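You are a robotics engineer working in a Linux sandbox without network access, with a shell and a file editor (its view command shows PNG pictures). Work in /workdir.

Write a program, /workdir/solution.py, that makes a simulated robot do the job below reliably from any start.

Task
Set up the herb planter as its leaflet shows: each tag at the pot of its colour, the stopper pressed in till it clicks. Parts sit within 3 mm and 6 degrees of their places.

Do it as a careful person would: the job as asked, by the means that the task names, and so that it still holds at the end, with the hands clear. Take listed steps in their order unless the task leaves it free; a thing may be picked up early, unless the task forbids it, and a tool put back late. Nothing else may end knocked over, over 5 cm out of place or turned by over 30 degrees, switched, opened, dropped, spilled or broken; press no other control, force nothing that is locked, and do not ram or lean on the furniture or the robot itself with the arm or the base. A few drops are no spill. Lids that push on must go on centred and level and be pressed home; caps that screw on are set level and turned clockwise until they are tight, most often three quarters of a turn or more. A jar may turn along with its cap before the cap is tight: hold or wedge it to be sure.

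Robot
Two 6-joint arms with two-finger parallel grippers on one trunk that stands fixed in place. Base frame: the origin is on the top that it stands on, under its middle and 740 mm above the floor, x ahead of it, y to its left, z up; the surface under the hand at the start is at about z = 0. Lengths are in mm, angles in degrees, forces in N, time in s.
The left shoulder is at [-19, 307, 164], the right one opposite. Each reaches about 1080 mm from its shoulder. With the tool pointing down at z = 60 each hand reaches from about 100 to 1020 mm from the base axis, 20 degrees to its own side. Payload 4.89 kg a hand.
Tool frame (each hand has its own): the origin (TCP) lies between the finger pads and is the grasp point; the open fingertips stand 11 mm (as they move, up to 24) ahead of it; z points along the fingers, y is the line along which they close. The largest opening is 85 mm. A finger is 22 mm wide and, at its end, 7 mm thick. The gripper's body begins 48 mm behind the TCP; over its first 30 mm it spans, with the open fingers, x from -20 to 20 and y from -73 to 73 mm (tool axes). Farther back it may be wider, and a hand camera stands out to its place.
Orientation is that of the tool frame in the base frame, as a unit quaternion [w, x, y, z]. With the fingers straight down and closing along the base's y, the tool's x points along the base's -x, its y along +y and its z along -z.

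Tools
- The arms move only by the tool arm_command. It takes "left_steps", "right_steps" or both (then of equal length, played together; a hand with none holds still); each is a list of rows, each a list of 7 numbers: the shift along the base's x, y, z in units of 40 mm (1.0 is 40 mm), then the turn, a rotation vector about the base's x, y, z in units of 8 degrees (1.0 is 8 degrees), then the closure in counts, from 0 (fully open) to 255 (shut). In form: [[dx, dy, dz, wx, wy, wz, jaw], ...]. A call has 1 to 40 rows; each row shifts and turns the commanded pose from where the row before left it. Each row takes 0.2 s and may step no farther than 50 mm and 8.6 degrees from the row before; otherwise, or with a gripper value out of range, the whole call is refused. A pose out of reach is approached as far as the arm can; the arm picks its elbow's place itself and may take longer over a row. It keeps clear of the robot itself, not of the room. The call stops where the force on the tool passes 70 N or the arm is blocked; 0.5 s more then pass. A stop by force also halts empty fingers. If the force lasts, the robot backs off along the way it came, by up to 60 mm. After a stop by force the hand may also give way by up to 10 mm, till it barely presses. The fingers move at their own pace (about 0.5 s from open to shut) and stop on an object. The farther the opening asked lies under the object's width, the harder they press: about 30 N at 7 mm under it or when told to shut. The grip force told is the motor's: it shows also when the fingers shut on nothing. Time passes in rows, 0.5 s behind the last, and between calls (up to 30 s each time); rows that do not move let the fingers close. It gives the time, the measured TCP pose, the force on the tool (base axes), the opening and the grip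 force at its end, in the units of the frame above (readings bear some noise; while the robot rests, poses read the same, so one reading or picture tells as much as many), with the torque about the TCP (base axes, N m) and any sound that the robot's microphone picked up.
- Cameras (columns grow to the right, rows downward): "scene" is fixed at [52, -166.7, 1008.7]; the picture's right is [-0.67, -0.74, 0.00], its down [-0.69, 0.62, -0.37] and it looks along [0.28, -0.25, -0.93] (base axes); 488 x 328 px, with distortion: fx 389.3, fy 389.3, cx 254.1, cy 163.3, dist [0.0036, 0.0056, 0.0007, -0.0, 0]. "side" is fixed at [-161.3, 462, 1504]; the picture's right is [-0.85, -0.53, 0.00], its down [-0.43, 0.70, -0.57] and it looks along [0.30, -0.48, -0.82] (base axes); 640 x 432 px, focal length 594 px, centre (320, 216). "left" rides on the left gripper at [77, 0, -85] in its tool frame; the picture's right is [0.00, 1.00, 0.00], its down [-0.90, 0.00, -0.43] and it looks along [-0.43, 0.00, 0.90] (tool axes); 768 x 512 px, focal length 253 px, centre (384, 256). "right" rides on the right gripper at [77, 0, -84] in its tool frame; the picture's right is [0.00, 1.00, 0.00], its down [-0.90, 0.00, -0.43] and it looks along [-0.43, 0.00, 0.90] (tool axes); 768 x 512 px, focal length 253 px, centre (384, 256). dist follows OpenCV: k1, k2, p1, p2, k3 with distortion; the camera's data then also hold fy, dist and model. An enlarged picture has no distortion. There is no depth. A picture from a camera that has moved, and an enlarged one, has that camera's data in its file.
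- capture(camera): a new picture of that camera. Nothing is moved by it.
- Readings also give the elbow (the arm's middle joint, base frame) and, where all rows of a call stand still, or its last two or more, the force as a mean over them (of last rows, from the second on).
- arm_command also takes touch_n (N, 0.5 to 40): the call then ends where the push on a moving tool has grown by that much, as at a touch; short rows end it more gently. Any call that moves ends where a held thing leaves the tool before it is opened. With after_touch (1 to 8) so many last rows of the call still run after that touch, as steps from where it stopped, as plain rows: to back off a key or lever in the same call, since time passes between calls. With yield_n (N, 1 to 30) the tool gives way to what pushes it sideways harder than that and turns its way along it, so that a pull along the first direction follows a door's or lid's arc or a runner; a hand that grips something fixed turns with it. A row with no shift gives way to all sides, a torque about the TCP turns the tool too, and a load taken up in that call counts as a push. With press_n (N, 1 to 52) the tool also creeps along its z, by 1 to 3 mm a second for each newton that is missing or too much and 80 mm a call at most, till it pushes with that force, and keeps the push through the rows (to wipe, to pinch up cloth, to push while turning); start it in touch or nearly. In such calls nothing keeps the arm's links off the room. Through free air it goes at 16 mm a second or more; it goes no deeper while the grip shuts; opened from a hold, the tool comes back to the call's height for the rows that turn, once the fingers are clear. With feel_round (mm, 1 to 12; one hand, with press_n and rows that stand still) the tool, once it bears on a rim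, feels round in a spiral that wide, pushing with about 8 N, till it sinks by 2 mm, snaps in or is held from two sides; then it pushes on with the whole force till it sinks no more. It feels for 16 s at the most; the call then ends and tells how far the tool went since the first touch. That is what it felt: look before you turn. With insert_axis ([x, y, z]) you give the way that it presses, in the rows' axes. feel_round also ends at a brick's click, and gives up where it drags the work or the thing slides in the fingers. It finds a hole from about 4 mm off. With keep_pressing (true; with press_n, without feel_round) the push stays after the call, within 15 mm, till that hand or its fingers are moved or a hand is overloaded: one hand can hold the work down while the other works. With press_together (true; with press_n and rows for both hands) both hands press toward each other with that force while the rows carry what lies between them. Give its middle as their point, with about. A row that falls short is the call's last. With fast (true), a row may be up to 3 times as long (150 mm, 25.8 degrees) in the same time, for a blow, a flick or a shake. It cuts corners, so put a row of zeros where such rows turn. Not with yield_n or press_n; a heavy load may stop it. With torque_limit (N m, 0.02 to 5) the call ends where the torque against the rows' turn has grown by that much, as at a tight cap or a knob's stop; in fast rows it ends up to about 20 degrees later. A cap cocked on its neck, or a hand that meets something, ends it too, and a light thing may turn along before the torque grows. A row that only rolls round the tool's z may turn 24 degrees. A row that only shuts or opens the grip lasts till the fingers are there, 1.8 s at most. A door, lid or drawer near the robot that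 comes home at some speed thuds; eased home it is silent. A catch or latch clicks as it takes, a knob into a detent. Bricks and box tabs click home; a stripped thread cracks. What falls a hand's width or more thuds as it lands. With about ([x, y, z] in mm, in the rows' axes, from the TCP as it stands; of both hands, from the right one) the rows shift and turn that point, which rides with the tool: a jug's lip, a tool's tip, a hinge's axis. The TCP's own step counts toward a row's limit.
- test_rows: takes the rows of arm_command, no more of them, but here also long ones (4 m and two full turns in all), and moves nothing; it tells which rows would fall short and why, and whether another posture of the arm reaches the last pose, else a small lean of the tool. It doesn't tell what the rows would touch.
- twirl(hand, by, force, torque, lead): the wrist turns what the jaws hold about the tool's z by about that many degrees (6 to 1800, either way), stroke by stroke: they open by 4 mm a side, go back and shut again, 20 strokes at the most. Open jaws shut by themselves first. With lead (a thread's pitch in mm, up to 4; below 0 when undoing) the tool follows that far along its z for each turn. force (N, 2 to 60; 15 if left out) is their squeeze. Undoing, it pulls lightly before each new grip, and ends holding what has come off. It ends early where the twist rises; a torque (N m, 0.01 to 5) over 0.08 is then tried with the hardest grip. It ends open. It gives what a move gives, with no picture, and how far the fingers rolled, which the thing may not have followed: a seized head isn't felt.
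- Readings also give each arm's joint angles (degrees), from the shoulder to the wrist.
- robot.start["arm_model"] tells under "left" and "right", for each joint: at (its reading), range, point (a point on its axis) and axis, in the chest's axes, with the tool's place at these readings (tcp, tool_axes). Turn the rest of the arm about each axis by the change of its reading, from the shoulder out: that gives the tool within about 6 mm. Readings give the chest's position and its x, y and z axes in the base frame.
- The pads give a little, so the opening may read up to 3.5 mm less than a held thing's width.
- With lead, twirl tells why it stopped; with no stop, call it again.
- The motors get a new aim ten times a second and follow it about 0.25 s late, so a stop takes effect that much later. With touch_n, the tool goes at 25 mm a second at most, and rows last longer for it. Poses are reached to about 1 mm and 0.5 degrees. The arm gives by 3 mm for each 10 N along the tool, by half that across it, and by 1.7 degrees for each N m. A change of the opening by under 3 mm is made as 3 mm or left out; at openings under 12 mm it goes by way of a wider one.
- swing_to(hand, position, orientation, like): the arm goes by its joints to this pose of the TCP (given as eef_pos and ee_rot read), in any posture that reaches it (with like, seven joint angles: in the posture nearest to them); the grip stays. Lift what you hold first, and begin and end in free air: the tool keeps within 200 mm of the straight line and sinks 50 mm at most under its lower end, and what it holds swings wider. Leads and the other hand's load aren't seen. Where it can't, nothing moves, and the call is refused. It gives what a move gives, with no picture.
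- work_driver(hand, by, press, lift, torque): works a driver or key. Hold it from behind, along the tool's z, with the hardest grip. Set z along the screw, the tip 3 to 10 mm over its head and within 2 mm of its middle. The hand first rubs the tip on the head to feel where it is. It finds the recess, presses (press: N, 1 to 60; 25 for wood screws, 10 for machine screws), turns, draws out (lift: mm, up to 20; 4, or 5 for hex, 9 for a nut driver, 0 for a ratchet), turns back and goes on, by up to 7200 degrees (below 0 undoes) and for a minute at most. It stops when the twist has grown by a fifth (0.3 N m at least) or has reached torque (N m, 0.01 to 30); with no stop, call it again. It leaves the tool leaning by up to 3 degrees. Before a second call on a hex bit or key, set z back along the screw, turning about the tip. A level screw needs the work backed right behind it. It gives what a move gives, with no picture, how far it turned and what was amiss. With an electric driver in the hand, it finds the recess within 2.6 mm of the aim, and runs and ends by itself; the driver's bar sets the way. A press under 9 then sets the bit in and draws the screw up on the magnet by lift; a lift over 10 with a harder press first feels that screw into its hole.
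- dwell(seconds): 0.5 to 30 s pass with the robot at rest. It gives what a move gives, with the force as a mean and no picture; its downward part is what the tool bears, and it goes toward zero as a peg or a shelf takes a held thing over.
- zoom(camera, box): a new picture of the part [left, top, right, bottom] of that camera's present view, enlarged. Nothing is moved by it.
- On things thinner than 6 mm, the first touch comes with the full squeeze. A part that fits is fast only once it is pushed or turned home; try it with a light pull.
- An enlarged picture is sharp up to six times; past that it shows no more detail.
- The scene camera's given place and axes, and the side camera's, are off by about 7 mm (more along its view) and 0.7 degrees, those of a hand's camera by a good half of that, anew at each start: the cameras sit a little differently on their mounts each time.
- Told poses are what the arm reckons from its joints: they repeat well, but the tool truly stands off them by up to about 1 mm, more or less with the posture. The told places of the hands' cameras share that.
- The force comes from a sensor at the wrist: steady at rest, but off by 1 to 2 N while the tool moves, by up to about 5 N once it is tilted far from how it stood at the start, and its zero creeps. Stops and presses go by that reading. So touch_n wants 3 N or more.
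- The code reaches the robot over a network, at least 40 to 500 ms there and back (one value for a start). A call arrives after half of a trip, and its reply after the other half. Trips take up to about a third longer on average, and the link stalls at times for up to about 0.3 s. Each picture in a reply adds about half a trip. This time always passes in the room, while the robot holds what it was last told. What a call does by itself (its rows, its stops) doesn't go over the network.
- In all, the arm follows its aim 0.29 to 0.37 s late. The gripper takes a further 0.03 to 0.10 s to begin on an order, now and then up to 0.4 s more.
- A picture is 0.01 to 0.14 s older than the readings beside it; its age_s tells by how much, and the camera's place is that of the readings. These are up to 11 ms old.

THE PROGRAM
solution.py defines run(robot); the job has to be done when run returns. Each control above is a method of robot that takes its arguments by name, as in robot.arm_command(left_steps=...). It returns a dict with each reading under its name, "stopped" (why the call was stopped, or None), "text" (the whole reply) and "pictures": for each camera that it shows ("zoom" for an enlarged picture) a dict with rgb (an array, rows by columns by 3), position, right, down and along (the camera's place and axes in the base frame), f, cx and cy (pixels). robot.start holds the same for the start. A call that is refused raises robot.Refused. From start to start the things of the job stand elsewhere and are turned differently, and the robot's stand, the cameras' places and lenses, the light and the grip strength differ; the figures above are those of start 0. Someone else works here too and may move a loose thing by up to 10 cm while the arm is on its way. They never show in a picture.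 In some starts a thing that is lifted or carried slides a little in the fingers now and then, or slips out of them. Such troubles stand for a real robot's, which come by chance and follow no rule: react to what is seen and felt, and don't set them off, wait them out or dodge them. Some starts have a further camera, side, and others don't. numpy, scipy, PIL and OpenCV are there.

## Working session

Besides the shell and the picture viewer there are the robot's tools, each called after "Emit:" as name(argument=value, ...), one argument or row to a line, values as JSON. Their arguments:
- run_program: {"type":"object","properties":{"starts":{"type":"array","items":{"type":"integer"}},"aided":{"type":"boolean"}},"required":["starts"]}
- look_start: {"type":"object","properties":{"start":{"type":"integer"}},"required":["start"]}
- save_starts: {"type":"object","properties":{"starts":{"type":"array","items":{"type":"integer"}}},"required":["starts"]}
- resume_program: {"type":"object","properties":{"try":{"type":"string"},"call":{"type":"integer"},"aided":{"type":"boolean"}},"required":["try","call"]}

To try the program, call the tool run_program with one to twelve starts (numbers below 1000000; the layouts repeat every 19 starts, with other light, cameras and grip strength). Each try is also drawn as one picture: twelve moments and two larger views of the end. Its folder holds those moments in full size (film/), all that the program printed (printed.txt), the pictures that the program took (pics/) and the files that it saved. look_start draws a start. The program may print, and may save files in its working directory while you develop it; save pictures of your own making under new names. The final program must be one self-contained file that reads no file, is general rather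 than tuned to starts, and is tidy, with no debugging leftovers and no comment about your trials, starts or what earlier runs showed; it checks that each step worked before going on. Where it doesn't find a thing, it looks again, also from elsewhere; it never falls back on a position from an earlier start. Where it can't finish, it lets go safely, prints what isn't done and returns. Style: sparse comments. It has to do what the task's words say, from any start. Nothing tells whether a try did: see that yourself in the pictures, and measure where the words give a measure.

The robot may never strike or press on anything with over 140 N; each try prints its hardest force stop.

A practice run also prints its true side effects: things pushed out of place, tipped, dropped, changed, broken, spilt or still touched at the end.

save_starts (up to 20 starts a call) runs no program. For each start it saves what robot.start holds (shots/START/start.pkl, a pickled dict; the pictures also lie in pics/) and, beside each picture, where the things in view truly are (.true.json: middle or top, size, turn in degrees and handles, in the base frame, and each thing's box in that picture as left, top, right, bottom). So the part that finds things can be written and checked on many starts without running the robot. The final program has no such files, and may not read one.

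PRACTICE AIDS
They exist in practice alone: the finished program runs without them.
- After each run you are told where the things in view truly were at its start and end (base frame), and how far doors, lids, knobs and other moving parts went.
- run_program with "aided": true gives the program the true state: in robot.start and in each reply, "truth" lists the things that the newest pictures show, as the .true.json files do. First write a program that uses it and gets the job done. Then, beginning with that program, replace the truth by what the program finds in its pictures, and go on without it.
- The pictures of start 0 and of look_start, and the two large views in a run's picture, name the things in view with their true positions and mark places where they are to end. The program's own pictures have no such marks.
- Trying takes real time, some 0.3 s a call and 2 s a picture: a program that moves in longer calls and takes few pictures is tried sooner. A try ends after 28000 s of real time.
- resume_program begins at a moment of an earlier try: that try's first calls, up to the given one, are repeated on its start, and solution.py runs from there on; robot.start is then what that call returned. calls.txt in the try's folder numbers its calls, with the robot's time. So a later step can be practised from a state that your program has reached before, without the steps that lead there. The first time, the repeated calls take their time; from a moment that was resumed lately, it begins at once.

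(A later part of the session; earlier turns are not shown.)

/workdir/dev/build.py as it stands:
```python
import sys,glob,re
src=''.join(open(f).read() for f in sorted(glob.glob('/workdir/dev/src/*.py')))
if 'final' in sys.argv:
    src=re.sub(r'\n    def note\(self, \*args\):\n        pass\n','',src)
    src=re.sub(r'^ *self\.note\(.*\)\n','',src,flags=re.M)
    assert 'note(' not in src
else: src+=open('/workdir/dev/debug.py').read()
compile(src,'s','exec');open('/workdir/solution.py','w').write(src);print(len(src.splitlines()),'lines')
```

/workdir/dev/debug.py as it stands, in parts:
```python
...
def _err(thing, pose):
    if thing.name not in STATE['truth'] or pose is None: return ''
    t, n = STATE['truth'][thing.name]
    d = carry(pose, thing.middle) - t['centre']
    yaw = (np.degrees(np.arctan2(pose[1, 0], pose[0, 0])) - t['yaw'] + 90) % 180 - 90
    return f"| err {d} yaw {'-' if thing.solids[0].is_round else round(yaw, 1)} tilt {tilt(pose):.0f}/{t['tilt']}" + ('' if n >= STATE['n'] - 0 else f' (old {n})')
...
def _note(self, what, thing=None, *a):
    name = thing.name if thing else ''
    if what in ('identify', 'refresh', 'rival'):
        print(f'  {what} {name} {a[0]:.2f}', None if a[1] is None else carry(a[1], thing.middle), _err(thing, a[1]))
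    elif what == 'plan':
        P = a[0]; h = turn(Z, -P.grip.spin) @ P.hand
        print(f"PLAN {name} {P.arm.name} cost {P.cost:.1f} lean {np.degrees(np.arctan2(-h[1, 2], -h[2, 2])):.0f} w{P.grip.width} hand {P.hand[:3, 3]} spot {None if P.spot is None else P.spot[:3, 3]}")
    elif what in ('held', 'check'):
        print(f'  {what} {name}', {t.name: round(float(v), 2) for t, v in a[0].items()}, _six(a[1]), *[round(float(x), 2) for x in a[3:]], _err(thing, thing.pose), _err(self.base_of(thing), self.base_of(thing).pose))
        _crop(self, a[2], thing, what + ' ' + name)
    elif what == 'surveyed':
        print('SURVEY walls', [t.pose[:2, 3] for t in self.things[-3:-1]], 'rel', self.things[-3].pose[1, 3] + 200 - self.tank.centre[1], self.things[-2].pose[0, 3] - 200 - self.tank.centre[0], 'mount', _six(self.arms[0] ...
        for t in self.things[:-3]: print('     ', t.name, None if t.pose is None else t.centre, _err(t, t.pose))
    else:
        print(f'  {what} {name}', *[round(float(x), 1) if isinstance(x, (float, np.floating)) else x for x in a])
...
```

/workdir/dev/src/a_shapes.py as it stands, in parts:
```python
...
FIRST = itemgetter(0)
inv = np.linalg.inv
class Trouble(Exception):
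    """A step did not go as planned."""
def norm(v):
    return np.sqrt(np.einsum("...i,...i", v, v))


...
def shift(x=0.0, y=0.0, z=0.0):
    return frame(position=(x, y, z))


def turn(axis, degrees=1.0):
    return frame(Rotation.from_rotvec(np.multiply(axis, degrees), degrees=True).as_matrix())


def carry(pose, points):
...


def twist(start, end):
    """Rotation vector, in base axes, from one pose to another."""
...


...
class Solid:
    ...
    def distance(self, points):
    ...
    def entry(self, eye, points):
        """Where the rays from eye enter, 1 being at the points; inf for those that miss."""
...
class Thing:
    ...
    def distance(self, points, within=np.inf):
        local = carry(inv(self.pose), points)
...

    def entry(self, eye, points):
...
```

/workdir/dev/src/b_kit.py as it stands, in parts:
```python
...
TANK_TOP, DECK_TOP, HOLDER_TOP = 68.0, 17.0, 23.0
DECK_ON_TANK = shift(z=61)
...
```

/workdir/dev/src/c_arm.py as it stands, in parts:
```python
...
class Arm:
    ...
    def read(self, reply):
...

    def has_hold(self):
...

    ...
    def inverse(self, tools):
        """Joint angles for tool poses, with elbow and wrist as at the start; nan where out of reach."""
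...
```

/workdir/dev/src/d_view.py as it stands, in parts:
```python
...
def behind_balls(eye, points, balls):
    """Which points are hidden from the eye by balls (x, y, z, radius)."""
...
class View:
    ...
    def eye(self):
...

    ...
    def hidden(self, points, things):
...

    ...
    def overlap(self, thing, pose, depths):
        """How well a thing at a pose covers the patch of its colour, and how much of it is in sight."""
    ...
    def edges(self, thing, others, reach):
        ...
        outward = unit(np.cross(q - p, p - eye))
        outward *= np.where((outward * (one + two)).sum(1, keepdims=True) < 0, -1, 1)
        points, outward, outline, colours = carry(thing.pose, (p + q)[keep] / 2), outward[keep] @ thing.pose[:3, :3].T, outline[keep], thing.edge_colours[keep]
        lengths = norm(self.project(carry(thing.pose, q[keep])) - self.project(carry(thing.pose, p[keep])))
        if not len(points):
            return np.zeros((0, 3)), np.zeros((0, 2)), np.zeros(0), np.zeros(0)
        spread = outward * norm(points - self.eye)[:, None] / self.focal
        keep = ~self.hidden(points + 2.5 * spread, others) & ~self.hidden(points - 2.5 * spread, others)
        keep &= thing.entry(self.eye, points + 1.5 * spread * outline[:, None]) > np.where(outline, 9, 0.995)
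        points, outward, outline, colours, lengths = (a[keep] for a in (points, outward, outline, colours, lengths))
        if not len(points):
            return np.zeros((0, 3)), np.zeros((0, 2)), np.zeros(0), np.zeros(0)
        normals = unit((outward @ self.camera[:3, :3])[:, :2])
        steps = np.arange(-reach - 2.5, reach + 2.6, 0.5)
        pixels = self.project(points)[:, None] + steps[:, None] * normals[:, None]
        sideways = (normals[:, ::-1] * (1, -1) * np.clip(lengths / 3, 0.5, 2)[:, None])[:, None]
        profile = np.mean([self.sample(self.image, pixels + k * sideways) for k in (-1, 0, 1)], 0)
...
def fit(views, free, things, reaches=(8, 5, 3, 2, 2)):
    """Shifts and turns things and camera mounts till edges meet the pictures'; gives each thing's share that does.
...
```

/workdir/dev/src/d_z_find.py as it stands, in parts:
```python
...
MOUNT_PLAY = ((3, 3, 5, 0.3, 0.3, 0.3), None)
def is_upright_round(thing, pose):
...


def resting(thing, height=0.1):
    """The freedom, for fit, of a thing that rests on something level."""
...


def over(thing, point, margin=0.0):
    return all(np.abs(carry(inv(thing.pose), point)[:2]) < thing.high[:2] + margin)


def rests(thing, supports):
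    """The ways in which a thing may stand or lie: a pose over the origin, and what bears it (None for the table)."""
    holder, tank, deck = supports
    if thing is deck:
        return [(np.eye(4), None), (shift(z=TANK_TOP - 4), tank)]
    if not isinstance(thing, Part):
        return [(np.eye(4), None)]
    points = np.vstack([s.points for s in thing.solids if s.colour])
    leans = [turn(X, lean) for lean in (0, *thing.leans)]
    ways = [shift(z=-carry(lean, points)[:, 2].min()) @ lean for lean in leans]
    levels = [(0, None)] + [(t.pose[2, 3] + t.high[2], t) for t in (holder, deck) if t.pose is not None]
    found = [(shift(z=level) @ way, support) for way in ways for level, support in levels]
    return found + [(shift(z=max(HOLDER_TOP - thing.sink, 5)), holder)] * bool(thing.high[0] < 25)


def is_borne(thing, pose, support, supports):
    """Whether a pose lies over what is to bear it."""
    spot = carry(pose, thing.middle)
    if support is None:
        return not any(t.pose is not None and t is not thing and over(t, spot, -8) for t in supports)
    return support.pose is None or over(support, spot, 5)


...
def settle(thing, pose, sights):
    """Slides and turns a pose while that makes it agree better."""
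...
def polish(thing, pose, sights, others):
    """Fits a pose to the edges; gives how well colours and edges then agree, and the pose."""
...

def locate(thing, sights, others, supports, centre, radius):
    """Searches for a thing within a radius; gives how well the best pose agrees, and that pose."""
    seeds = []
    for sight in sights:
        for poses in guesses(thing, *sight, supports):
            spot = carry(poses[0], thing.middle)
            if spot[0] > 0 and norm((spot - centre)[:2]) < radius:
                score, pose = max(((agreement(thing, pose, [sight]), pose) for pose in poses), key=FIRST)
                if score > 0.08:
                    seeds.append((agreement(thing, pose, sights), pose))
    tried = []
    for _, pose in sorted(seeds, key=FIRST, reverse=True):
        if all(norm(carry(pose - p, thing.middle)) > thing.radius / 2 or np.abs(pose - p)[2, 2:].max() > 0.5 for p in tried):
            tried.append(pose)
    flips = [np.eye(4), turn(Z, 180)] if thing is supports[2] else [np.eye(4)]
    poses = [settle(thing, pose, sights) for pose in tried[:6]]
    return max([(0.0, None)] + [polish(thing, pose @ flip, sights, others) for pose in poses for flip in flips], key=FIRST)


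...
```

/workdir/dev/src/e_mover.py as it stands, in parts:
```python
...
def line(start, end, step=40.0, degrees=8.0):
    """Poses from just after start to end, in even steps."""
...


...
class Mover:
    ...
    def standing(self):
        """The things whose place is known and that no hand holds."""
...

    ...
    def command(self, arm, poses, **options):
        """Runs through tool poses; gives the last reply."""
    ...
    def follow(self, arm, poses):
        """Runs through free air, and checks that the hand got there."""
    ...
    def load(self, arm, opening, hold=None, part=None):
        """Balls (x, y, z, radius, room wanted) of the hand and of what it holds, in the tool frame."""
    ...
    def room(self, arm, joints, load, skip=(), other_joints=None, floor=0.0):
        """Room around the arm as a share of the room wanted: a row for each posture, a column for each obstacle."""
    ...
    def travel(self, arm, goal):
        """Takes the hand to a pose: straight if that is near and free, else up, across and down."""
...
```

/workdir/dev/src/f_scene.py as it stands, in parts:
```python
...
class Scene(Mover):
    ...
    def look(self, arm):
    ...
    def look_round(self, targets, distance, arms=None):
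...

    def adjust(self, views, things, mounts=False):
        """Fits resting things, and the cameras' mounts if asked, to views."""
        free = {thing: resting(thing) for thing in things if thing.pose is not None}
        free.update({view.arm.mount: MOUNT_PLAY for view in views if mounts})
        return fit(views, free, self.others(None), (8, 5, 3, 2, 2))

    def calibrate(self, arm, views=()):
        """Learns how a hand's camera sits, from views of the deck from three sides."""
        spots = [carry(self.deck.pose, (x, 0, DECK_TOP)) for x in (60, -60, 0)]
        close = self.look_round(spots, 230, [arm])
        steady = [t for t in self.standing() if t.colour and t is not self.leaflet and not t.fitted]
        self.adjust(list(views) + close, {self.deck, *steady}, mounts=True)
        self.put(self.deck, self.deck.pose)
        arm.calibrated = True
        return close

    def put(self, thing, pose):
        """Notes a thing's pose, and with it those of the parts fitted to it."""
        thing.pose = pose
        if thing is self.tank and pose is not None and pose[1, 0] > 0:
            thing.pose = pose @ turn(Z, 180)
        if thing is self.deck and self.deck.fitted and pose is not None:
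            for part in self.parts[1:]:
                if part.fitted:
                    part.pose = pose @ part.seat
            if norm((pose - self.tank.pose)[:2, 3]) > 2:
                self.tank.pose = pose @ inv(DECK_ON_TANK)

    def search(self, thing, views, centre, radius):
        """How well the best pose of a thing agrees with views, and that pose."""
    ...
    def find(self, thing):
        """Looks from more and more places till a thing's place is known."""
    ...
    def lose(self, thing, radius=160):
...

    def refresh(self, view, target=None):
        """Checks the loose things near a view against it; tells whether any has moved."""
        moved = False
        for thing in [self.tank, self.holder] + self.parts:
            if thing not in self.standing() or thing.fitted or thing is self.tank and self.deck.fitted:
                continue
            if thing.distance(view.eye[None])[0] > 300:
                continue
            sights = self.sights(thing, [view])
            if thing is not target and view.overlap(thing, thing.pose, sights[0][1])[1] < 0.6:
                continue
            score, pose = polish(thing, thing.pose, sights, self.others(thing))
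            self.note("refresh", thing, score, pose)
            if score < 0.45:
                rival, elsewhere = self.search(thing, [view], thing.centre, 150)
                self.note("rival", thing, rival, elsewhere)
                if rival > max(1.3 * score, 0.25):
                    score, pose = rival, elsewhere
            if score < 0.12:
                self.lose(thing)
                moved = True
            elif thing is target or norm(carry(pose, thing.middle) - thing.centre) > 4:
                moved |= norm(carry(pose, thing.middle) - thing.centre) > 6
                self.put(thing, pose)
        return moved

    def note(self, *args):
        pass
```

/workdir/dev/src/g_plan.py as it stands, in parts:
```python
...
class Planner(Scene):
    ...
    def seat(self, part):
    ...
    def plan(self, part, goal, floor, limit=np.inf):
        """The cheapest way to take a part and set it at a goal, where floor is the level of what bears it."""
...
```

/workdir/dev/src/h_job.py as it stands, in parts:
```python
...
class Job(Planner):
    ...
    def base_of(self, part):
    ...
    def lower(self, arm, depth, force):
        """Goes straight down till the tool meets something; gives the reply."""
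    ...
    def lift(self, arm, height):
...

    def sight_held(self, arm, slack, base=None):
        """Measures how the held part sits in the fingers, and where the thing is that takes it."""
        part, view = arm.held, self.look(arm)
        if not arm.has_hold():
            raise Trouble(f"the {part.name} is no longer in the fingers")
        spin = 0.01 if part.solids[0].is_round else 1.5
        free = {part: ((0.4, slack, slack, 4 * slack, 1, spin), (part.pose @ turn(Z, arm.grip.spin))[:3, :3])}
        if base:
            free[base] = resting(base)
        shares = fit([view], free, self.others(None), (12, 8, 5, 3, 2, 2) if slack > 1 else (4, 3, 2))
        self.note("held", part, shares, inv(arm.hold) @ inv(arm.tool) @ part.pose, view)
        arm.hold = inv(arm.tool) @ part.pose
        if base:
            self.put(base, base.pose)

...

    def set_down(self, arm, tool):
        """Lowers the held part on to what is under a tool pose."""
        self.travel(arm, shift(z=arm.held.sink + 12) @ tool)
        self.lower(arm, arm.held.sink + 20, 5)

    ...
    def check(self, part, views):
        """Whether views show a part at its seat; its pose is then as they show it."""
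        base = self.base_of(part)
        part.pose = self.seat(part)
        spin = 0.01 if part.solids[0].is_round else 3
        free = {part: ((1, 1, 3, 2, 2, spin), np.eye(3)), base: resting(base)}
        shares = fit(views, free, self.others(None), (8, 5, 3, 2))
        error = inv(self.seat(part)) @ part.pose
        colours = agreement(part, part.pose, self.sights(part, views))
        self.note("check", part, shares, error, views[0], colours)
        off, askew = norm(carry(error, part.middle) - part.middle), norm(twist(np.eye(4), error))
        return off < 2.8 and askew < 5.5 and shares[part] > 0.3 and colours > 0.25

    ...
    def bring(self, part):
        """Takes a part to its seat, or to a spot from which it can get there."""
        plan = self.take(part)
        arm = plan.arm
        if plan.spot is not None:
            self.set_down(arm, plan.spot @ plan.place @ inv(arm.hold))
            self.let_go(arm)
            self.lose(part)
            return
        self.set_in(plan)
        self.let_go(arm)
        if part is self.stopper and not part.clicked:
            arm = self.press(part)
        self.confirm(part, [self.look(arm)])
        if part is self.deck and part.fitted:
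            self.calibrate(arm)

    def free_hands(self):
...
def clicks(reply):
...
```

View /workdir/runs/016_start0/sheet.jpg

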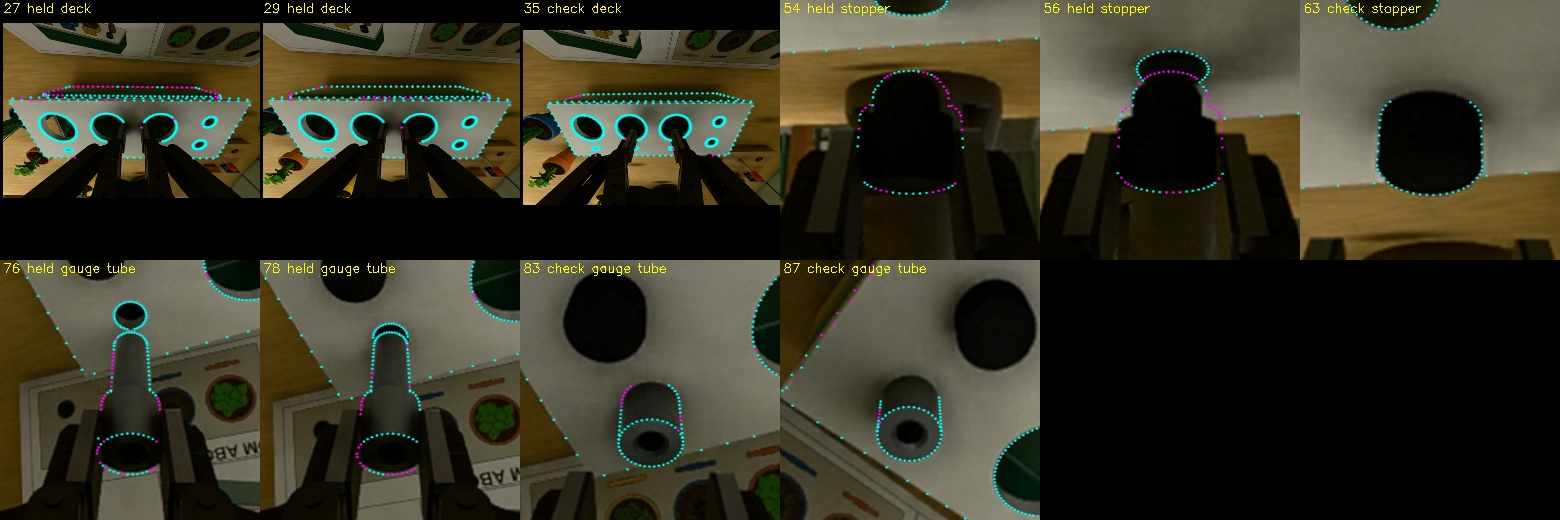

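```bash
cd /workdir && python - <<'EOF'
def sub(p,a,b,n=1):
    s=open(p).read(); assert s.count(a)>=1,(p,a); open(p,'w').write(s.replace(a,b))
V='dev/src/d_view.py';F='dev/src/d_z_find.py';S='dev/src/f_scene.py';J='dev/src/h_job.py';G='dev/src/g_plan.py'
sub(V,'''        keep &= thing.entry(self.eye, points + 1.5''','''        keep &= ~behind_balls(self.eye, self.eye + 1.3 * (points + 1.5 * spread - self.eye), self.balls)
        keep &= thing.entry(self.eye, points + 1.5''')
sub(F,'''def over(thing, point''','''def staying(thing):
    """The freedom, for fit, of a resting thing that has been measured before."""
    return (0.3, 0.3, 0.15, 0.05, 0.05, 0.01 if is_upright_round(thing, thing.pose) else 0.4), np.eye(3)


def over(thing, point''')
sub(F,'''        return [(np.eye(4), None), (shift(z=TANK_TOP - 4), tank)]''','''        return [(DECK_ON_TANK, deck)] if deck.fitted else [(np.eye(4), None), (shift(z=TANK_TOP - 4), tank)]''')
sub(F,'''    return support.pose is None or over(support, spot, 5)''','''    return support.pose is None or support is thing or over(support, spot, 5)''')
sub(F,'''            if spot[0] > 0 and norm((spot - centre)[:2]) < radius:
''','''            if is_near(spot, centre, radius):
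''')
sub(F,'''    poses = [settle(thing, pose, sights) for pose in tried[:6]]
''','''    poses = [settle(thing, pose, sights) for pose in tried[:6]]
    poses = [pose for pose in poses if is_near(carry(pose, thing.middle), centre, radius)]
''')
sub(F,'''def locate(thing''','''def is_near(spot, centre, radius):
    return spot[0] > 20 and norm((spot - centre)[:2]) < radius


def locate(thing''')
s=open(S).read()
a=s.index('    def adjust(');b=s.index('    def put(')
s=s[:a]+'''    def adjust(self, views, things, freedom=resting):
        """Fits things and the cameras' mounts to views."""
        free = {thing: freedom(thing) for thing in things if thing.pose is not None}
        free.update({view.arm.mount: MOUNT_PLAY for view in views})
        return fit(views, free, self.others(None))

    def calibrate(self, arm, views=()):
        """Learns how a hand's camera sits, from views of the deck from three sides."""
        spots = [carry(self.deck.pose, (x, 0, DECK_TOP)) for x in (60, -60, 0)]
        close = self.look_round(spots, 230, [arm])
        known = [t for t in [self.tank, self.holder] + self.parts if t in self.standing()]
        self.adjust(list(views) + close, known, resting if views else lambda thing: ((0.03,) * 6, np.eye(3)))
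        arm.calibrated = True
        self.note("calibrated", self.deck, arm.name, np.r_[arm.mount.pose[:3, 3], twist(np.eye(4), arm.mount.pose)])
        return close

'''+s[b:]
s=s.replace(", mounts=True)",")")
a=s.index('    def refresh(');b=s.index('    def note(')
s=s[:a]+'''    def track(self, thing, view):
        """Measures a thing afresh in a view; tells whether it has moved, or is lost."""
        sights, others = self.sights(thing, [view]), self.others(thing)
        score, pose = polish(thing, thing.pose, sights, others)
        self.note("refresh", thing, score, pose)
        if score < 0.35:
            rival, elsewhere = self.search(thing, [view], thing.centre, 150)
            self.note("rival", thing, rival, elsewhere)
            if rival > max(1.5 * score, 0.25):
                score, pose = rival, elsewhere
        if score < 0.1:
            self.lose(thing)
        elif norm(carry(pose, thing.middle) - thing.centre) > 6 or norm(twist(pose, thing.pose)) > 8:
            self.put(thing, pose)
        else:
            fit([view], {thing: staying(thing)}, others, (6, 3, 2))
            self.put(thing, thing.pose)
            self.note("refresh", thing, 0, thing.pose)
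            return False
        return True

    def refresh(self, view, target):
        """Tracks a target, and follows the loose things near it that have clearly gone; tells whether any has moved."""
        moved = self.track(target, view)
        if moved and self.holder.pose is not None and self.holder.distance(view.eye[None])[0] < 250:
            score, _ = polish(self.holder, self.holder.pose, self.sights(self.holder, [view]), self.others(self.holder))
            self.note("refresh", self.holder, score, self.holder.pose)
            if score < 0.3 and not view.hidden(carry(self.holder.pose, [HOLDER_TOP * Z]), [])[0]:
                for part in self.parts:
                    if part in self.standing() and not part.fitted and over(self.holder, part.centre):
                        self.lose(part)
                self.lose(self.holder)
        for thing in self.parts:
            if thing in self.standing() and thing is not target and not thing.fitted and norm(thing.centre - view.eye) < 300:
                score, seen = view.overlap(thing, thing.pose, self.sights(thing, [view])[0][1])
                if seen > 0.6 and score < 0.1:
                    rival, pose = self.search(thing, [view], thing.centre, 130)
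                    self.note("rival", thing, rival, pose)
                    if rival > 0.35 and norm(carry(pose, thing.middle) - thing.centre) > 12:
                        self.put(thing, pose)
                        moved = True
        return moved

'''+s[b:]
open(S,'w').write(s)

s=open(J).read()
a=s.index('    def sight_held(');b=s.index('    def set_down(')
s=s[:a]+'''    def sight_held(self, arm, view):
        """Measures how the held part sits in the fingers: as it was taken, unless it has clearly slid."""
        part, trials = arm.held, []
        if not arm.has_hold():
            raise Trouble(f"the {part.name} is no longer in the fingers")
        start, spin = arm.tool @ arm.hold, 0.01 if part.solids[0].is_round else 0.5
        axes = (start @ turn(Z, arm.grip.spin))[:3, :3]
        for doubt, play, reaches in ((0, (0.2, 0.4, 0.2, 0.4, 0.2, spin), (6, 4, 3, 2)),
                                     (0.15, (0.4, 2, 2, 4, 0.5, spin), (14, 9, 5, 3, 2, 2))):
            part.pose = start
            share = fit([view], {part: (play, axes)}, self.others(None), reaches)[part]
            trials.append((share - doubt, part.pose))
        part.pose = max(trials, key=FIRST)[1]
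        self.note("held", part, dict(zip(self.parts, map(FIRST, trials))), inv(start) @ part.pose, view)
        arm.hold = inv(arm.tool) @ part.pose

    def gap(self, arm):
        """How far the held part is over its seat."""
        return (arm.tool @ arm.hold)[2, 3] - self.seat(arm.held)[2, 3]

    def hover(self, plan, height):
        """The tool's pose with the held part's foot at a height over its hole."""
        part = plan.arm.held
        return shift(z=part.sink + height) @ self.seat(part) @ plan.place @ inv(plan.arm.hold)

    def approach(self, plan):
        """Brings the held part over its hole, with the thing that takes it seen anew."""
        arm, base = plan.arm, self.base_of(plan.arm.held)
        for _ in range(4):
            self.find(base)
            tool = self.hover(plan, 22)
            if base is self.tank:
                aside = shift(z=100) @ tool @ shift(x=-90)
                if self.room(arm, arm.inverse(aside), self.load(arm, arm.width, arm.hold, arm.held)).min() > 1.5:
                    tool = aside
            self.travel(arm, tool)
            view = self.look(arm)
            self.sight_held(arm, view)
            if not self.track(base, view):
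                return self.travel(arm, self.hover(plan, 7))
        raise Trouble(f"the {base.name} does not stay where it was seen")

    def set_in(self, plan):
        arm = plan.arm
        part = arm.held
        home = 6.5 if part is self.stopper else 4.5
        for nudge in ((0, 0), (0, 0), (1.5, 0), (-1.5, 0), (0, 1.5), (0, -1.5)):
            self.approach(plan)
            view = self.look(arm)
            self.sight_held(arm, view)
            if part is not self.deck and self.track(self.deck, view):
                continue
            self.follow(arm, line(arm.tool, shift(*nudge) @ self.hover(plan, 3), 8, 3))
            self.lower(arm, self.gap(arm) + 4, 6)
            self.note("lowered", part, self.gap(arm), arm.force)
            if self.gap(arm) > home and part is not self.deck:
                reply = self.command(arm, [arm.tool] * 3, press_n=10, feel_round=4, insert_axis=[0, 0, -1])
                self.note("felt", part, self.gap(arm), reply["stopped"])
            if self.gap(arm) < home:
                if part is self.stopper:
                    part.clicked = clicks(self.lower(arm, self.gap(arm) + 14, 35))
                    self.note("pushed", part, self.gap(arm), part.clicked)
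                return
            self.lift(arm, part.sink + 22 - self.gap(arm))
        raise Trouble(f"the {part.name} did not go in")

'''+s[b:]
s=s.replace('''        free = {part: ((1, 1, 3, 2, 2, spin), np.eye(3)), base: resting(base)}''','''        free = {part: ((0.3, 0.3, 1, 0.7, 0.7, spin), np.eye(3)), base: staying(base)}''').replace("is_round else 3","is_round else 1")
s=s.replace("and shares[part] > 0.3 and colours > 0.25","and shares[part] > (0.3 if colours > 0.25 else 0.55)")
s=s.replace('''        if part is self.deck and part.fitted:
            self.calibrate(arm)
''','')
open(J,'w').write(s)
sub('dev/debug.py',"{t.name: round(float(v), 2) for t, v in a[0].items()}","[round(float(v), 2) for v in a[0].values()]")
sub('dev/debug.py',"_err(thing, thing.pose), _err(self.base_of(thing), self.base_of(thing).pose))","_err(thing, thing.pose), _err(self.base_of(thing), self.base_of(thing).pose) * (what == 'check'))")
EOF
python dev/build.py
```

```text
1607 lines
```

Emit:
run_program(
  starts=[0,39,40,41],
  aided=true,
)

```text
start 0: the program ran to its end; ended at 902 s after 425 calls; force stops 0; side effects: none; picture: runs/017_start0/film.png
truly, at the start (base frame, mm): planter deck middle [302.0, -355.0, 9.0], turned -90.0 degrees; orange basil pot middle [309.0, -116.0, 46.0], turned -33.0 degrees; orange basil tag middle [238.0, -611.0, 27.0], turned -89.0 degrees; blue chive pot middle [426.0, -145.0, 57.0], turned -35.0 degrees; blue chive tag middle [239.0, -666.0, 27.0], turned -89.0 degrees; yellow thyme pot middle [162.0, -204.0, 44.0], turned -142.0 degrees; yellow thyme tag middle [237.0, -556.0, 27.0], turned -89.0 degrees; gauge tube middle [374.0, -727.0, 31.0], turned 70.0 degrees; gauge float middle [300.0,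 -609.0, 41.0], turned -89.0 degrees; filler stopper middle [417.0, -746.0, 12.0], turned 95.0 degrees; return spring middle [428.0, 103.0, 40.0], turned -90.0 degrees; return spring middle [428.0, 157.0, 40.0], turned -90.0 degrees; planter tank middle [433.0, -360.0, 34.0], turned -90.0 degrees; spring holder middle [428.0, 130.0, 16.0], turned -90.0 degrees; planter parts holder middle [270.0, -610.0, 12.0], turned -89.0 degrees; post cap middle [333.0, 125.0, 10.0], turned -90.0 degrees
truly, at the end (base frame, mm): planter deck middle [432.0, -360.0, 70.0], turned -90.0 degrees; orange basil pot middle [441.0, -260.0, 80.0], turned -63.0 degrees; orange basil tag middle [238.0, -612.0, 27.0], turned -89.0 degrees; blue chive pot middle [441.0, -331.0, 91.0], turned -65.0 degrees; blue chive tag middle [239.0, -666.0, 27.0], turned -89.0 degrees; yellow thyme pot middle [441.0, -400.0, 78.0], turned 168.0 degrees; yellow thyme tag middle [237.0, -556.0, 27.0], turned -89.0 degrees; gauge tube middle [453.0, -466.0, 69.0], turned 140.0 degrees; gauge float middle [452.0, -466.0, 80.0], turned -49.0 degrees; filler stopper middle [412.0, -466.0, 81.0], turned 56.0 degrees
[42 119s] Fitting the stopper: the right arm does not reach there
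[203 452s] Fitting the thyme tag: the fingers did not get around the thyme tag
[248 540s] Fitting the thyme tag: the fingers did not get around the thyme tag
[293 630s] Fitting the thyme tag: the fingers did not get around the thyme tag
[334 702s] Fitting the thyme tag: the fingers did not get around the thyme tag
[379 798s] Fitting the thyme tag: the fingers did not get around the thyme tag
[424 896s] Fitting the thyme tag: the fingers did not get around the thyme tag
[424 896s] Giving up: the thyme tag could not be fitted

start 39: the program ran to its end; ended at 418 s after 215 calls; force stops 0; side effects: none; picture: runs/017_start39/film.png
truly, at the start (base frame, mm): planter deck middle [127.0, -153.0, 9.0], turned 5.0 degrees; orange basil pot middle [305.0, 111.0, 46.0], turned -132.0 degrees; orange basil tag middle [345.0, -486.0, 27.0], turned -81.0 degrees; blue chive pot middle [423.0, 40.0, 57.0], turned -21.0 degrees; blue chive tag middle [353.0, -540.0, 27.0], turned -81.0 degrees; yellow thyme pot middle [198.0, 25.0, 44.0], turned -101.0 degrees; yellow thyme tag middle [336.0, -431.0, 27.0], turned -81.0 degrees; gauge tube middle [242.0, -392.0, 31.0], turned -3.0 degrees; gauge float middle [406.0, -476.0, 41.0], turned -81.0 degrees; filler stopper middle [457.0, -527.0, 12.0], turned 79.0 degrees; herb planter leaflet middle [572.0, -227.0, 133.0], turned -90.0 degrees; planter parts holder middle [376.0, -481.0, 12.0], turned -81.0 degrees; planter tank middle [383.0, -210.0, 34.0], turned -90.0 degrees; return spring middle [378.0, 253.0, 40.0], turned -90.0 degrees; spring holder middle [378.0, 280.0, 16.0], turned -90.0 degrees; return spring middle [378.0, 307.0, 40.0], turned -90.0 degrees
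truly, at the end (base frame, mm): planter deck middle [382.0, -209.0, 70.0], turned -90.0 degrees; orange basil pot middle [391.0, -109.0, 80.0], turned -162.0 degrees; orange basil tag middle [349.0, -110.0, 82.0], turned -89.0 degrees; blue chive pot middle [392.0, -179.0, 91.0], turned -41.0 degrees; blue chive tag middle [349.0, -180.0, 82.0], turned 89.0 degrees; yellow thyme pot middle [391.0, -249.0, 78.0], turned -151.0 degrees; yellow thyme tag middle [349.0, -249.0, 82.0], turned -90.0 degrees; gauge tube middle [403.0, -314.0, 69.0], turned 71.0 degrees; gauge float middle [403.0, -315.0, 80.0], turned -52.0 degrees; filler stopper middle [362.0, -315.0, 81.0], turned 69.0 degrees
[215 418s] The planter is set up.

start 40: the program ran to its end; ended at 285 s after 111 calls; force stops 0; side effects: none; picture: runs/017_start40/film.png
truly, at the start (base frame, mm): planter deck middle [191.0, -173.0, 9.0], turned 132.0 degrees; orange basil pot middle [369.0, 183.0, 46.0], turned -82.0 degrees; orange basil tag middle [297.0, -419.0, 27.0], turned -98.0 degrees; blue chive pot middle [421.0, 76.0, 57.0], turned -152.0 degrees; blue chive tag middle [289.0, -473.0, 27.0], turned -98.0 degrees; yellow thyme pot middle [332.0, 59.0, 44.0], turned 177.0 degrees; yellow thyme tag middle [304.0, -364.0, 27.0], turned -98.0 degrees; gauge tube middle [334.0, -550.0, 31.0], turned 55.0 degrees; gauge float middle [358.0, -427.0, 41.0], turned -98.0 degrees; filler stopper middle [396.0, -474.0, 12.0], turned -126.0 degrees; planter parts holder middle [328.0, -423.0, 12.0], turned -98.0 degrees; herb planter leaflet middle [616.0, -176.0, 133.0], turned -86.0 degrees; planter tank middle [433.0, -160.0, 34.0], turned -90.0 degrees
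truly, at the end (base frame, mm): planter deck middle [434.0, -160.0, 70.0], turned -90.0 degrees; orange basil pot middle [369.0, 183.0, 46.0], turned -82.0 degrees; orange basil tag middle [297.0, -419.0, 27.0], turned -98.0 degrees; blue chive pot middle [421.0, 76.0, 57.0], turned -152.0 degrees; blue chive tag middle [289.0, -473.0, 27.0], turned -98.0 degrees; yellow thyme pot middle [332.0, 59.0, 44.0], turned 177.0 degrees; yellow thyme tag middle [304.0, -364.0, 27.0], turned -98.0 degrees; gauge tube middle [334.0, -550.0, 31.0], turned 55.0 degrees; gauge float middle [358.0, -427.0, 41.0], turned -98.0 degrees; filler stopper middle [414.0, -266.0, 81.0], turned -55.0 degrees; planter parts holder middle [328.0, -423.0, 12.0], turned -98.0 degrees; planter tank middle [433.0, -160.0, 34.0], turned -90.0 degrees; herb planter leaflet middle [616.0, -176.0, 133.0], turned -86.0 degrees
[58 169s] Fitting the stopper: the left hand fell short: None
[105 268s] Fitting the gauge tube: the deck does not stay where it was seen
[111 285s] CRASH Traceback (most recent call last):

start 41: the program ran to its end; ended at 721 s after 295 calls; force stops 0; side effects: none; picture: runs/017_start41/film.png
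truly, at the start (base frame, mm): planter deck middle [179.0, -168.0, 9.0], turned 63.0 degrees; orange basil pot middle [246.0, 220.0, 46.0], turned -2.0 degrees; orange basil tag middle [309.0, -422.0, 27.0], turned -93.0 degrees; blue chive pot middle [421.0, 113.0, 57.0], turned -13.0 degrees; blue chive tag middle [306.0, -477.0, 27.0], turned -93.0 degrees; yellow thyme pot middle [292.0, 104.0, 44.0], turned -19.0 degrees; yellow thyme tag middle [312.0, -367.0, 27.0], turned -93.0 degrees; gauge tube middle [324.0, -301.0, 31.0], turned -82.0 degrees; gauge float middle [371.0, -425.0, 41.0], turned -93.0 degrees; filler stopper middle [365.0, -553.0, 12.0], turned -64.0 degrees; planter tank middle [433.0, -160.0, 34.0], turned -90.0 degrees; planter parts holder middle [341.0, -423.0, 12.0], turned -93.0 degrees; herb planter leaflet middle [635.0, -145.0, 133.0], turned -89.0 degrees
truly, at the end (base frame, mm): planter deck middle [433.0, -161.0, 70.0], turned -90.0 degrees; orange basil pot middle [441.0, -61.0, 80.0], turned -31.0 degrees; orange basil tag middle [399.0, -62.0, 82.0], turned -90.0 degrees; blue chive pot middle [441.0, -131.0, 91.0], turned -33.0 degrees; blue chive tag middle [307.0, -478.0, 27.0], turned -91.0 degrees; yellow thyme pot middle [442.0, -202.0, 78.0], turned -59.0 degrees; yellow thyme tag middle [400.0, -202.0, 82.0], turned -90.0 degrees; gauge tube middle [453.0, -268.0, 69.0], turned -72.0 degrees; gauge float middle [454.0, -267.0, 80.0], turned -33.0 degrees; filler stopper middle [413.0, -267.0, 81.0], turned 72.0 degrees; planter parts holder middle [341.0, -423.0, 12.0], turned -93.0 degrees; planter tank middle [433.0, -161.0, 34.0], turned -90.0 degrees
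[87 240s] Fitting the stopper: the fingers did not get around the stopper
[106 281s] Fitting the stopper: the left hand fell short: None
[263 629s] Fitting the chive tag: what the hand held has slipped out
[289 701s] Fitting the chive tag: the deck does not stay where it was seen
[295 720s] CRASH Traceback (most recent call last):
```

```bash
cd /workdir; cat > dev/v.sh <<'EOF'
#!/bin/bash
# v.sh run start from to
f=$(ls /workdir/runs/$(printf %03d $1)_start$2/log.txt)
awk -v a=${3:-0} -v b=${4:-99999} '{n=$1; sub(/\[/,"",n); if ($1 ~ /^\[[0-9]+$/) c=n+0; if (c>=a && c<=b) print}' $f | sed -e 's/ [0-9]*s\]/]/' -e 's/  */ /g' -e 's/ yaw - / /g' -e 's/ tilt 0\/0//g' -e 's/stopped in row [0-9]* ([a-z]* hand): //' -e 's/; the commanded pose.*\(got\|one\)//' -e 's/\[ /[/g' | cut -c1-200
EOF
chmod +x dev/v.sh; dev/v.sh 17 0 18 165 | grep -v '^\[[0-9]*\] refresh .* 0.00'
```

```text
[20] refresh deck 0.65 [301.9 -354.5 8.2] | err [-0.1 0.5 -0.8] yaw 0.4
[23] refresh deck 0.59 [301.7 -354.6 8.3] | err [-0.3 0.4 -0.7] yaw 0.4
[24] closed deck 20.9
[27] held deck [0.92, 0.78] [-0.2 -0.2 -0.1 -0.2 0. 0.1] | err [-0.2 0.2 -0.8] yaw -0.1 
[27] refresh tank 0.57 [432.9 -359.3 34.4] | err [-0.1 0.7 0.4] yaw 0.0
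[29] held deck [0.97, 0.82] [-0. -0.2 -0. 0.1 0. 0.1] | err [-1. -0.5 0. ] yaw -0.0 
[31] lowered deck -0.3 [0.3 0. -0.3]
[34] check deck [0.98, 0.84] [-0.3 0.2 -0.3 0.1 0. -0. ] 0.68 | err [-0.8 0.9 -0.9] yaw 0.0 | err [0. 0.7 0.4] yaw 0.0
[34] PLAN stopper right cost 1.8 lean 45 w24 hand [0. 8.6 35. ] spot None
[37] refresh stopper 0.67 [418.5 -744.7 12. ] | err [1.5 1.3 -0. ]
[40] refresh stopper 0.63 [418.4 -744.4 11.8] | err [1.4 1.6 -0.2]
[41] closed stopper 22.9
[42] Fitting the stopper: the right arm does not reach there
[48] identify stopper 0.60 [417.9 -744.8 12. ] | err [0.9 1.2 -0. ]
[48] PLAN stopper right cost 1.8 lean 45 w24 hand [0. 8.6 35. ] spot None
[51] refresh stopper 0.68 [418.1 -744.9 12. ] | err [1.1 1.1 0. ]
[54] refresh stopper 0.61 [418.9 -744.3 11.9] | err [1.9 1.7 -0.1]
[55] closed stopper 22.9
[58] held stopper [0.46, 0.28] [0. -0. 0. 0. -0. -0.] | err [1. -0.6 0.1] tilt 0/1 
[58] refresh deck 0.37 [434.3 -359.1 69.3] | err [0.3 0.9 -0.7] yaw 0.0
[60] held stopper [0.56, 0.65] [-0.7 -1.5 -0.1 -0.5 0.1 -0. ] | err [-0.3 -0.3 -0.1] 
[60] refresh deck 0.35 [434.3 -359. 69.2] | err [0.3 1. -0.8] yaw 0.0
[62] lowered stopper 6.5 [2.5 0.1 0.8]
[63] felt stopper 1.3 None
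[64] pushed stopper -0.5 False
[65] >> None ['heard: snap']
[69] pressed stopper -0.2 clock: 186.7
left_eef_pos: [347.7, 405.9, 573.1]
left_ee_rot: [-0.002, -0.216, 0.976, 0.0]
left_contact_force: [0.0, 0.5, -0.5]
left_ft_torque: [-0.08, 0.01, 0.0]
left_grip_width: 85.1
left_grasp_force: 0.1
left_joint angles: [-24.9, -19.9, 0.0, 70.0, 49.9, 90.1, 0.0]
left_elbow: [-68.0, 352.9, 563.9]
right_eef_pos: [414.6, -465.5, 116.7]
right_ee_rot: [-0.003, 0.985, -0.173, -0.001]
right_contact_force: [0.4, -0.5, 1.4]
right_ft_torque: [0.01, -0.09, -0.01]
right_grip_width: 0.0
right_grasp_force: 20.0
right_joint angles: [-29.5, -12.6, 0.0, 136.7, 123.9, 89.7, 170.4]
right_elbow: [-17.0, -368.0, 579.0]
right joints allow a turn about the tool's z of: [0.0, -340.0]
chest position: [-0.1, -0.0, 164.2]
chest axes: [[1.0, 0.0, 0.0], [0.0, 1.0, 0.0], [0.0, 0.0, 1.0]]
the force on the tool changed by as much as was asked
[71] check stopper [0.33, 0.99] [0.3 4.3 0.3 0. 0.1 0.2] 0.58 | err [4.2 -0. 0.1] | err [-0.7 1.2 -0.5] yaw -0.2
[75] check stopper [0.95, 0.98] [-0.3 -0.1 -0.2 -0.1 -0. 0. ] 0.78 | err [0.1 0.4 -0.2] | err [-0.3 1.1 -0.4] yaw -0.2
[75] PLAN gauge tube right cost 0.5 lean 15 w22 hand [0. 4.1 74. ] spot None
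[78] refresh gauge tube 0.44 [373.8 -726.8 31. ] | err [-0.2 0.2 -0. ]
[81] refresh gauge tube 0.48 [373.7 -726.7 31. ] | err [-0.3 0.3 0. ]
[82] closed gauge tube 20.5
[85] held gauge tube [0.48, 0.59] [0.6 -0.3 2.1 -1.4 0.2 0. ] | err [-0.7 1. 1.9] tilt 1/1 
[85] refresh deck 0.55 [430.8 -359.1 69.6] | err [-0.2 0.9 -0.4] yaw -0.3
[87] held gauge tube [0.6, 0.48] [0. 0.2 -0. 0. -0. 0. ] | err [-1.1 1.5 1.9] tilt 1/1 
[87] refresh deck 0.49 [431. -359.1 69.5] | err [-0. 0.9 -0.5] yaw -0.3
[89] lowered gauge tube 2.5 [-1.3 -0.7 0.6]
[92] check gauge tube [0.76, 0.95] [-0.1 -1.5 1. -0.4 -0.3 -0.3] 0.0 | err [-1.3 0.9 1. ] | err [-0.2 0.6 -0.5] yaw 0.1
[92] PLAN float right cost 0.7 lean -0 w14 hand [0. 0. 83.5] spot None
[95] refresh float 0.49 [300.3 -608.7 40.9] | err [0.3 0.3 -0.1]
[98] refresh float 0.29 [300.7 -608.8 40.9] | err [0.7 0.2 -0.1]
[98] rival float 0.29 [300.7 -608.8 41. ] | err [0.7 0.2 -0. ]
[99] closed float 13.6
[102] held float [0.49, 0.6] [0.5 2.6 -0.2 3.5 0.1 -0. ] | err [-1. 0.6 -0.1] tilt 3/0 
[102] refresh deck 0.66 [432.1 -359.3 69.5] | err [0.1 0.7 -0.5] yaw 0.1
[104] held float [0.77, 0.71] [0.1 0.1 -0. -0.1 0. 0. ] | err [-0.5 0.5 -0.3] tilt 0/3 
[104] refresh deck 0.64 [432. -359.4 69.6] | err [-0. 0.6 -0.4] yaw 0.0
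[106] lowered float -0.4 [0.6 -0.2 0.6]
[109] check float [0.85, 0.9] [0. -0. -0.1 0.2 -0.1 -0. ] 0.66 | err [1. 0.7 -0.2] | err [-0. 0.6 -0.6] yaw 0.1
[109] PLAN basil pot right cost 1.0 lean -0 w56 hand [0. 0. 66.9] spot None
[112] refresh basil pot 0.30 [309.5 -115.8 45.9] | err [0.5 0.2 -0.1]
[112] rival basil pot 0.09 [296.8 -138. 27.7] | err [-12.2 -22. -18.3] tilt 78/0
[115] refresh basil pot 0.44 [309.4 -115.6 46. ] | err [0.4 0.4 -0. ]
[116] closed basil pot 55.2
[119] held basil pot [0.7, 0.38] [0.6 0.5 -0. 0.5 0. -0. ] | err [0.9 -0.3 -0.1] 
[119] refresh deck 0.53 [432.4 -359.9 69.4] | err [0.4 0.1 -0.6] yaw 0.0
[121] held basil pot [0.84, 0.36] [0.4 0.6 -0. 0.2 0. -0. ] | err [0.3 0.2 -0.1] 
[121] refresh deck 0.53 [432.2 -359.5 69.4] | err [0.2 0.5 -0.6] yaw 0.1
[123] lowered basil pot 0.0 [-0.2 -0.1 1.3]
[126] check basil pot [0.89, 0.87] [-0.3 -0.1 0.3 -0. -0. 0. ] 0.01 | err [1.1 0.6 0.4] | err [0.2 0.3 -0.6] yaw 0.1
[126] PLAN chive pot right cost 1.0 lean -0 w56 hand [0. 0. 66.9] spot None
[129] refresh chive pot 0.38 [426.3 -145.1 56.9] | err [0.3 -0.1 -0.1]
[132] refresh chive pot 0.38 [426.2 -144.8 57. ] | err [0.2 0.2 0. ]
[133] closed chive pot 55.2
[136] held chive pot [0.69, 0.35] [0.1 0.2 0.1 0.3 -0. 0. ] | err [-0.4 -0.1 -0.1] 
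[136] refresh deck 0.35 [431.7 -360.4 69.4] | err [-0.3 -0.4 -0.6] yaw 0.1
[136] rival deck 0.13 [462.1 -267.1 69.5] | err [30.1 92.9 -0.5] yaw 89.1
[138] held chive pot [0.71, 0.41] [-0.1 0. 0. 0.2 0. -0. ] | err [-0.1 0. -0.1] 
[138] refresh deck 0.31 [431.6 -360.3 69.3] | err [-0.4 -0.3 -0.7] yaw 0.1
[138] rival deck 0.12 [467.3 -264.4 69.5] | err [35.3 95.6 -0.5] yaw -86.1
[140] lowered chive pot 0.5 [-0.4 0.7 0.2]
[143] check chive pot [0.88, 0.97] [0.3 0.9 0.3 0.5 0.2 0.1] 0.36 | err [0.1 0.5 0.1] tilt 1/0 | err [-0.3 -0.1 -0.8] yaw 0.0
[143] PLAN thyme pot right cost 1.2 lean -0 w56 hand [0. 0. 66.9] spot None
[146] refresh thyme pot 0.47 [162.6 -203.5 43.9] | err [0.6 0.5 -0.1]
[149] refresh thyme pot 0.52 [162.6 -203.7 44. ] | err [0.6 0.3 0. ]
[150] closed thyme pot 55.2
[153] held thyme pot [0.55, 0.34] [0.2 0.7 -0. 0.3 0. -0. ] | err [0.4 -0.8 0.1] 
[153] refresh deck 0.58 [432.2 -360. 69.2] | err [0.2 0. -0.8] yaw 0.0
[155] held thyme pot [0.58, 0.35] [0.2 0.4 -0. 0.3 0. 0. ] | err [0.4 0.3 -0.2] 
[155] refresh deck 0.52 [432.2 -360. 69.2] | err [0.2 0. -0.8] yaw 0.0
[157] lowered thyme pot 0.2 [0.3 -0.2 0.2]
[160] check thyme pot [0.9, 0.95] [-0.1 0.1 0.1 -0.4 -0.1 0. ] 0.16 | err [0.7 0.2 -0. ] | err [0.3 0. -0.8] yaw -0.0
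[160] PLAN thyme tag right cost 1.4 lean -0 w40 hand [0. 0. 54.1] spot None
[163] refresh thyme tag 0.14 [237.1 -554.7 27. ] | err [0.1 1.3 -0. ] yaw 0.4
[163] rival thyme tag 0.10 [235.8 -554.8 27. ] | err [-1.2 1.2 -0. ] yaw 5.5
```

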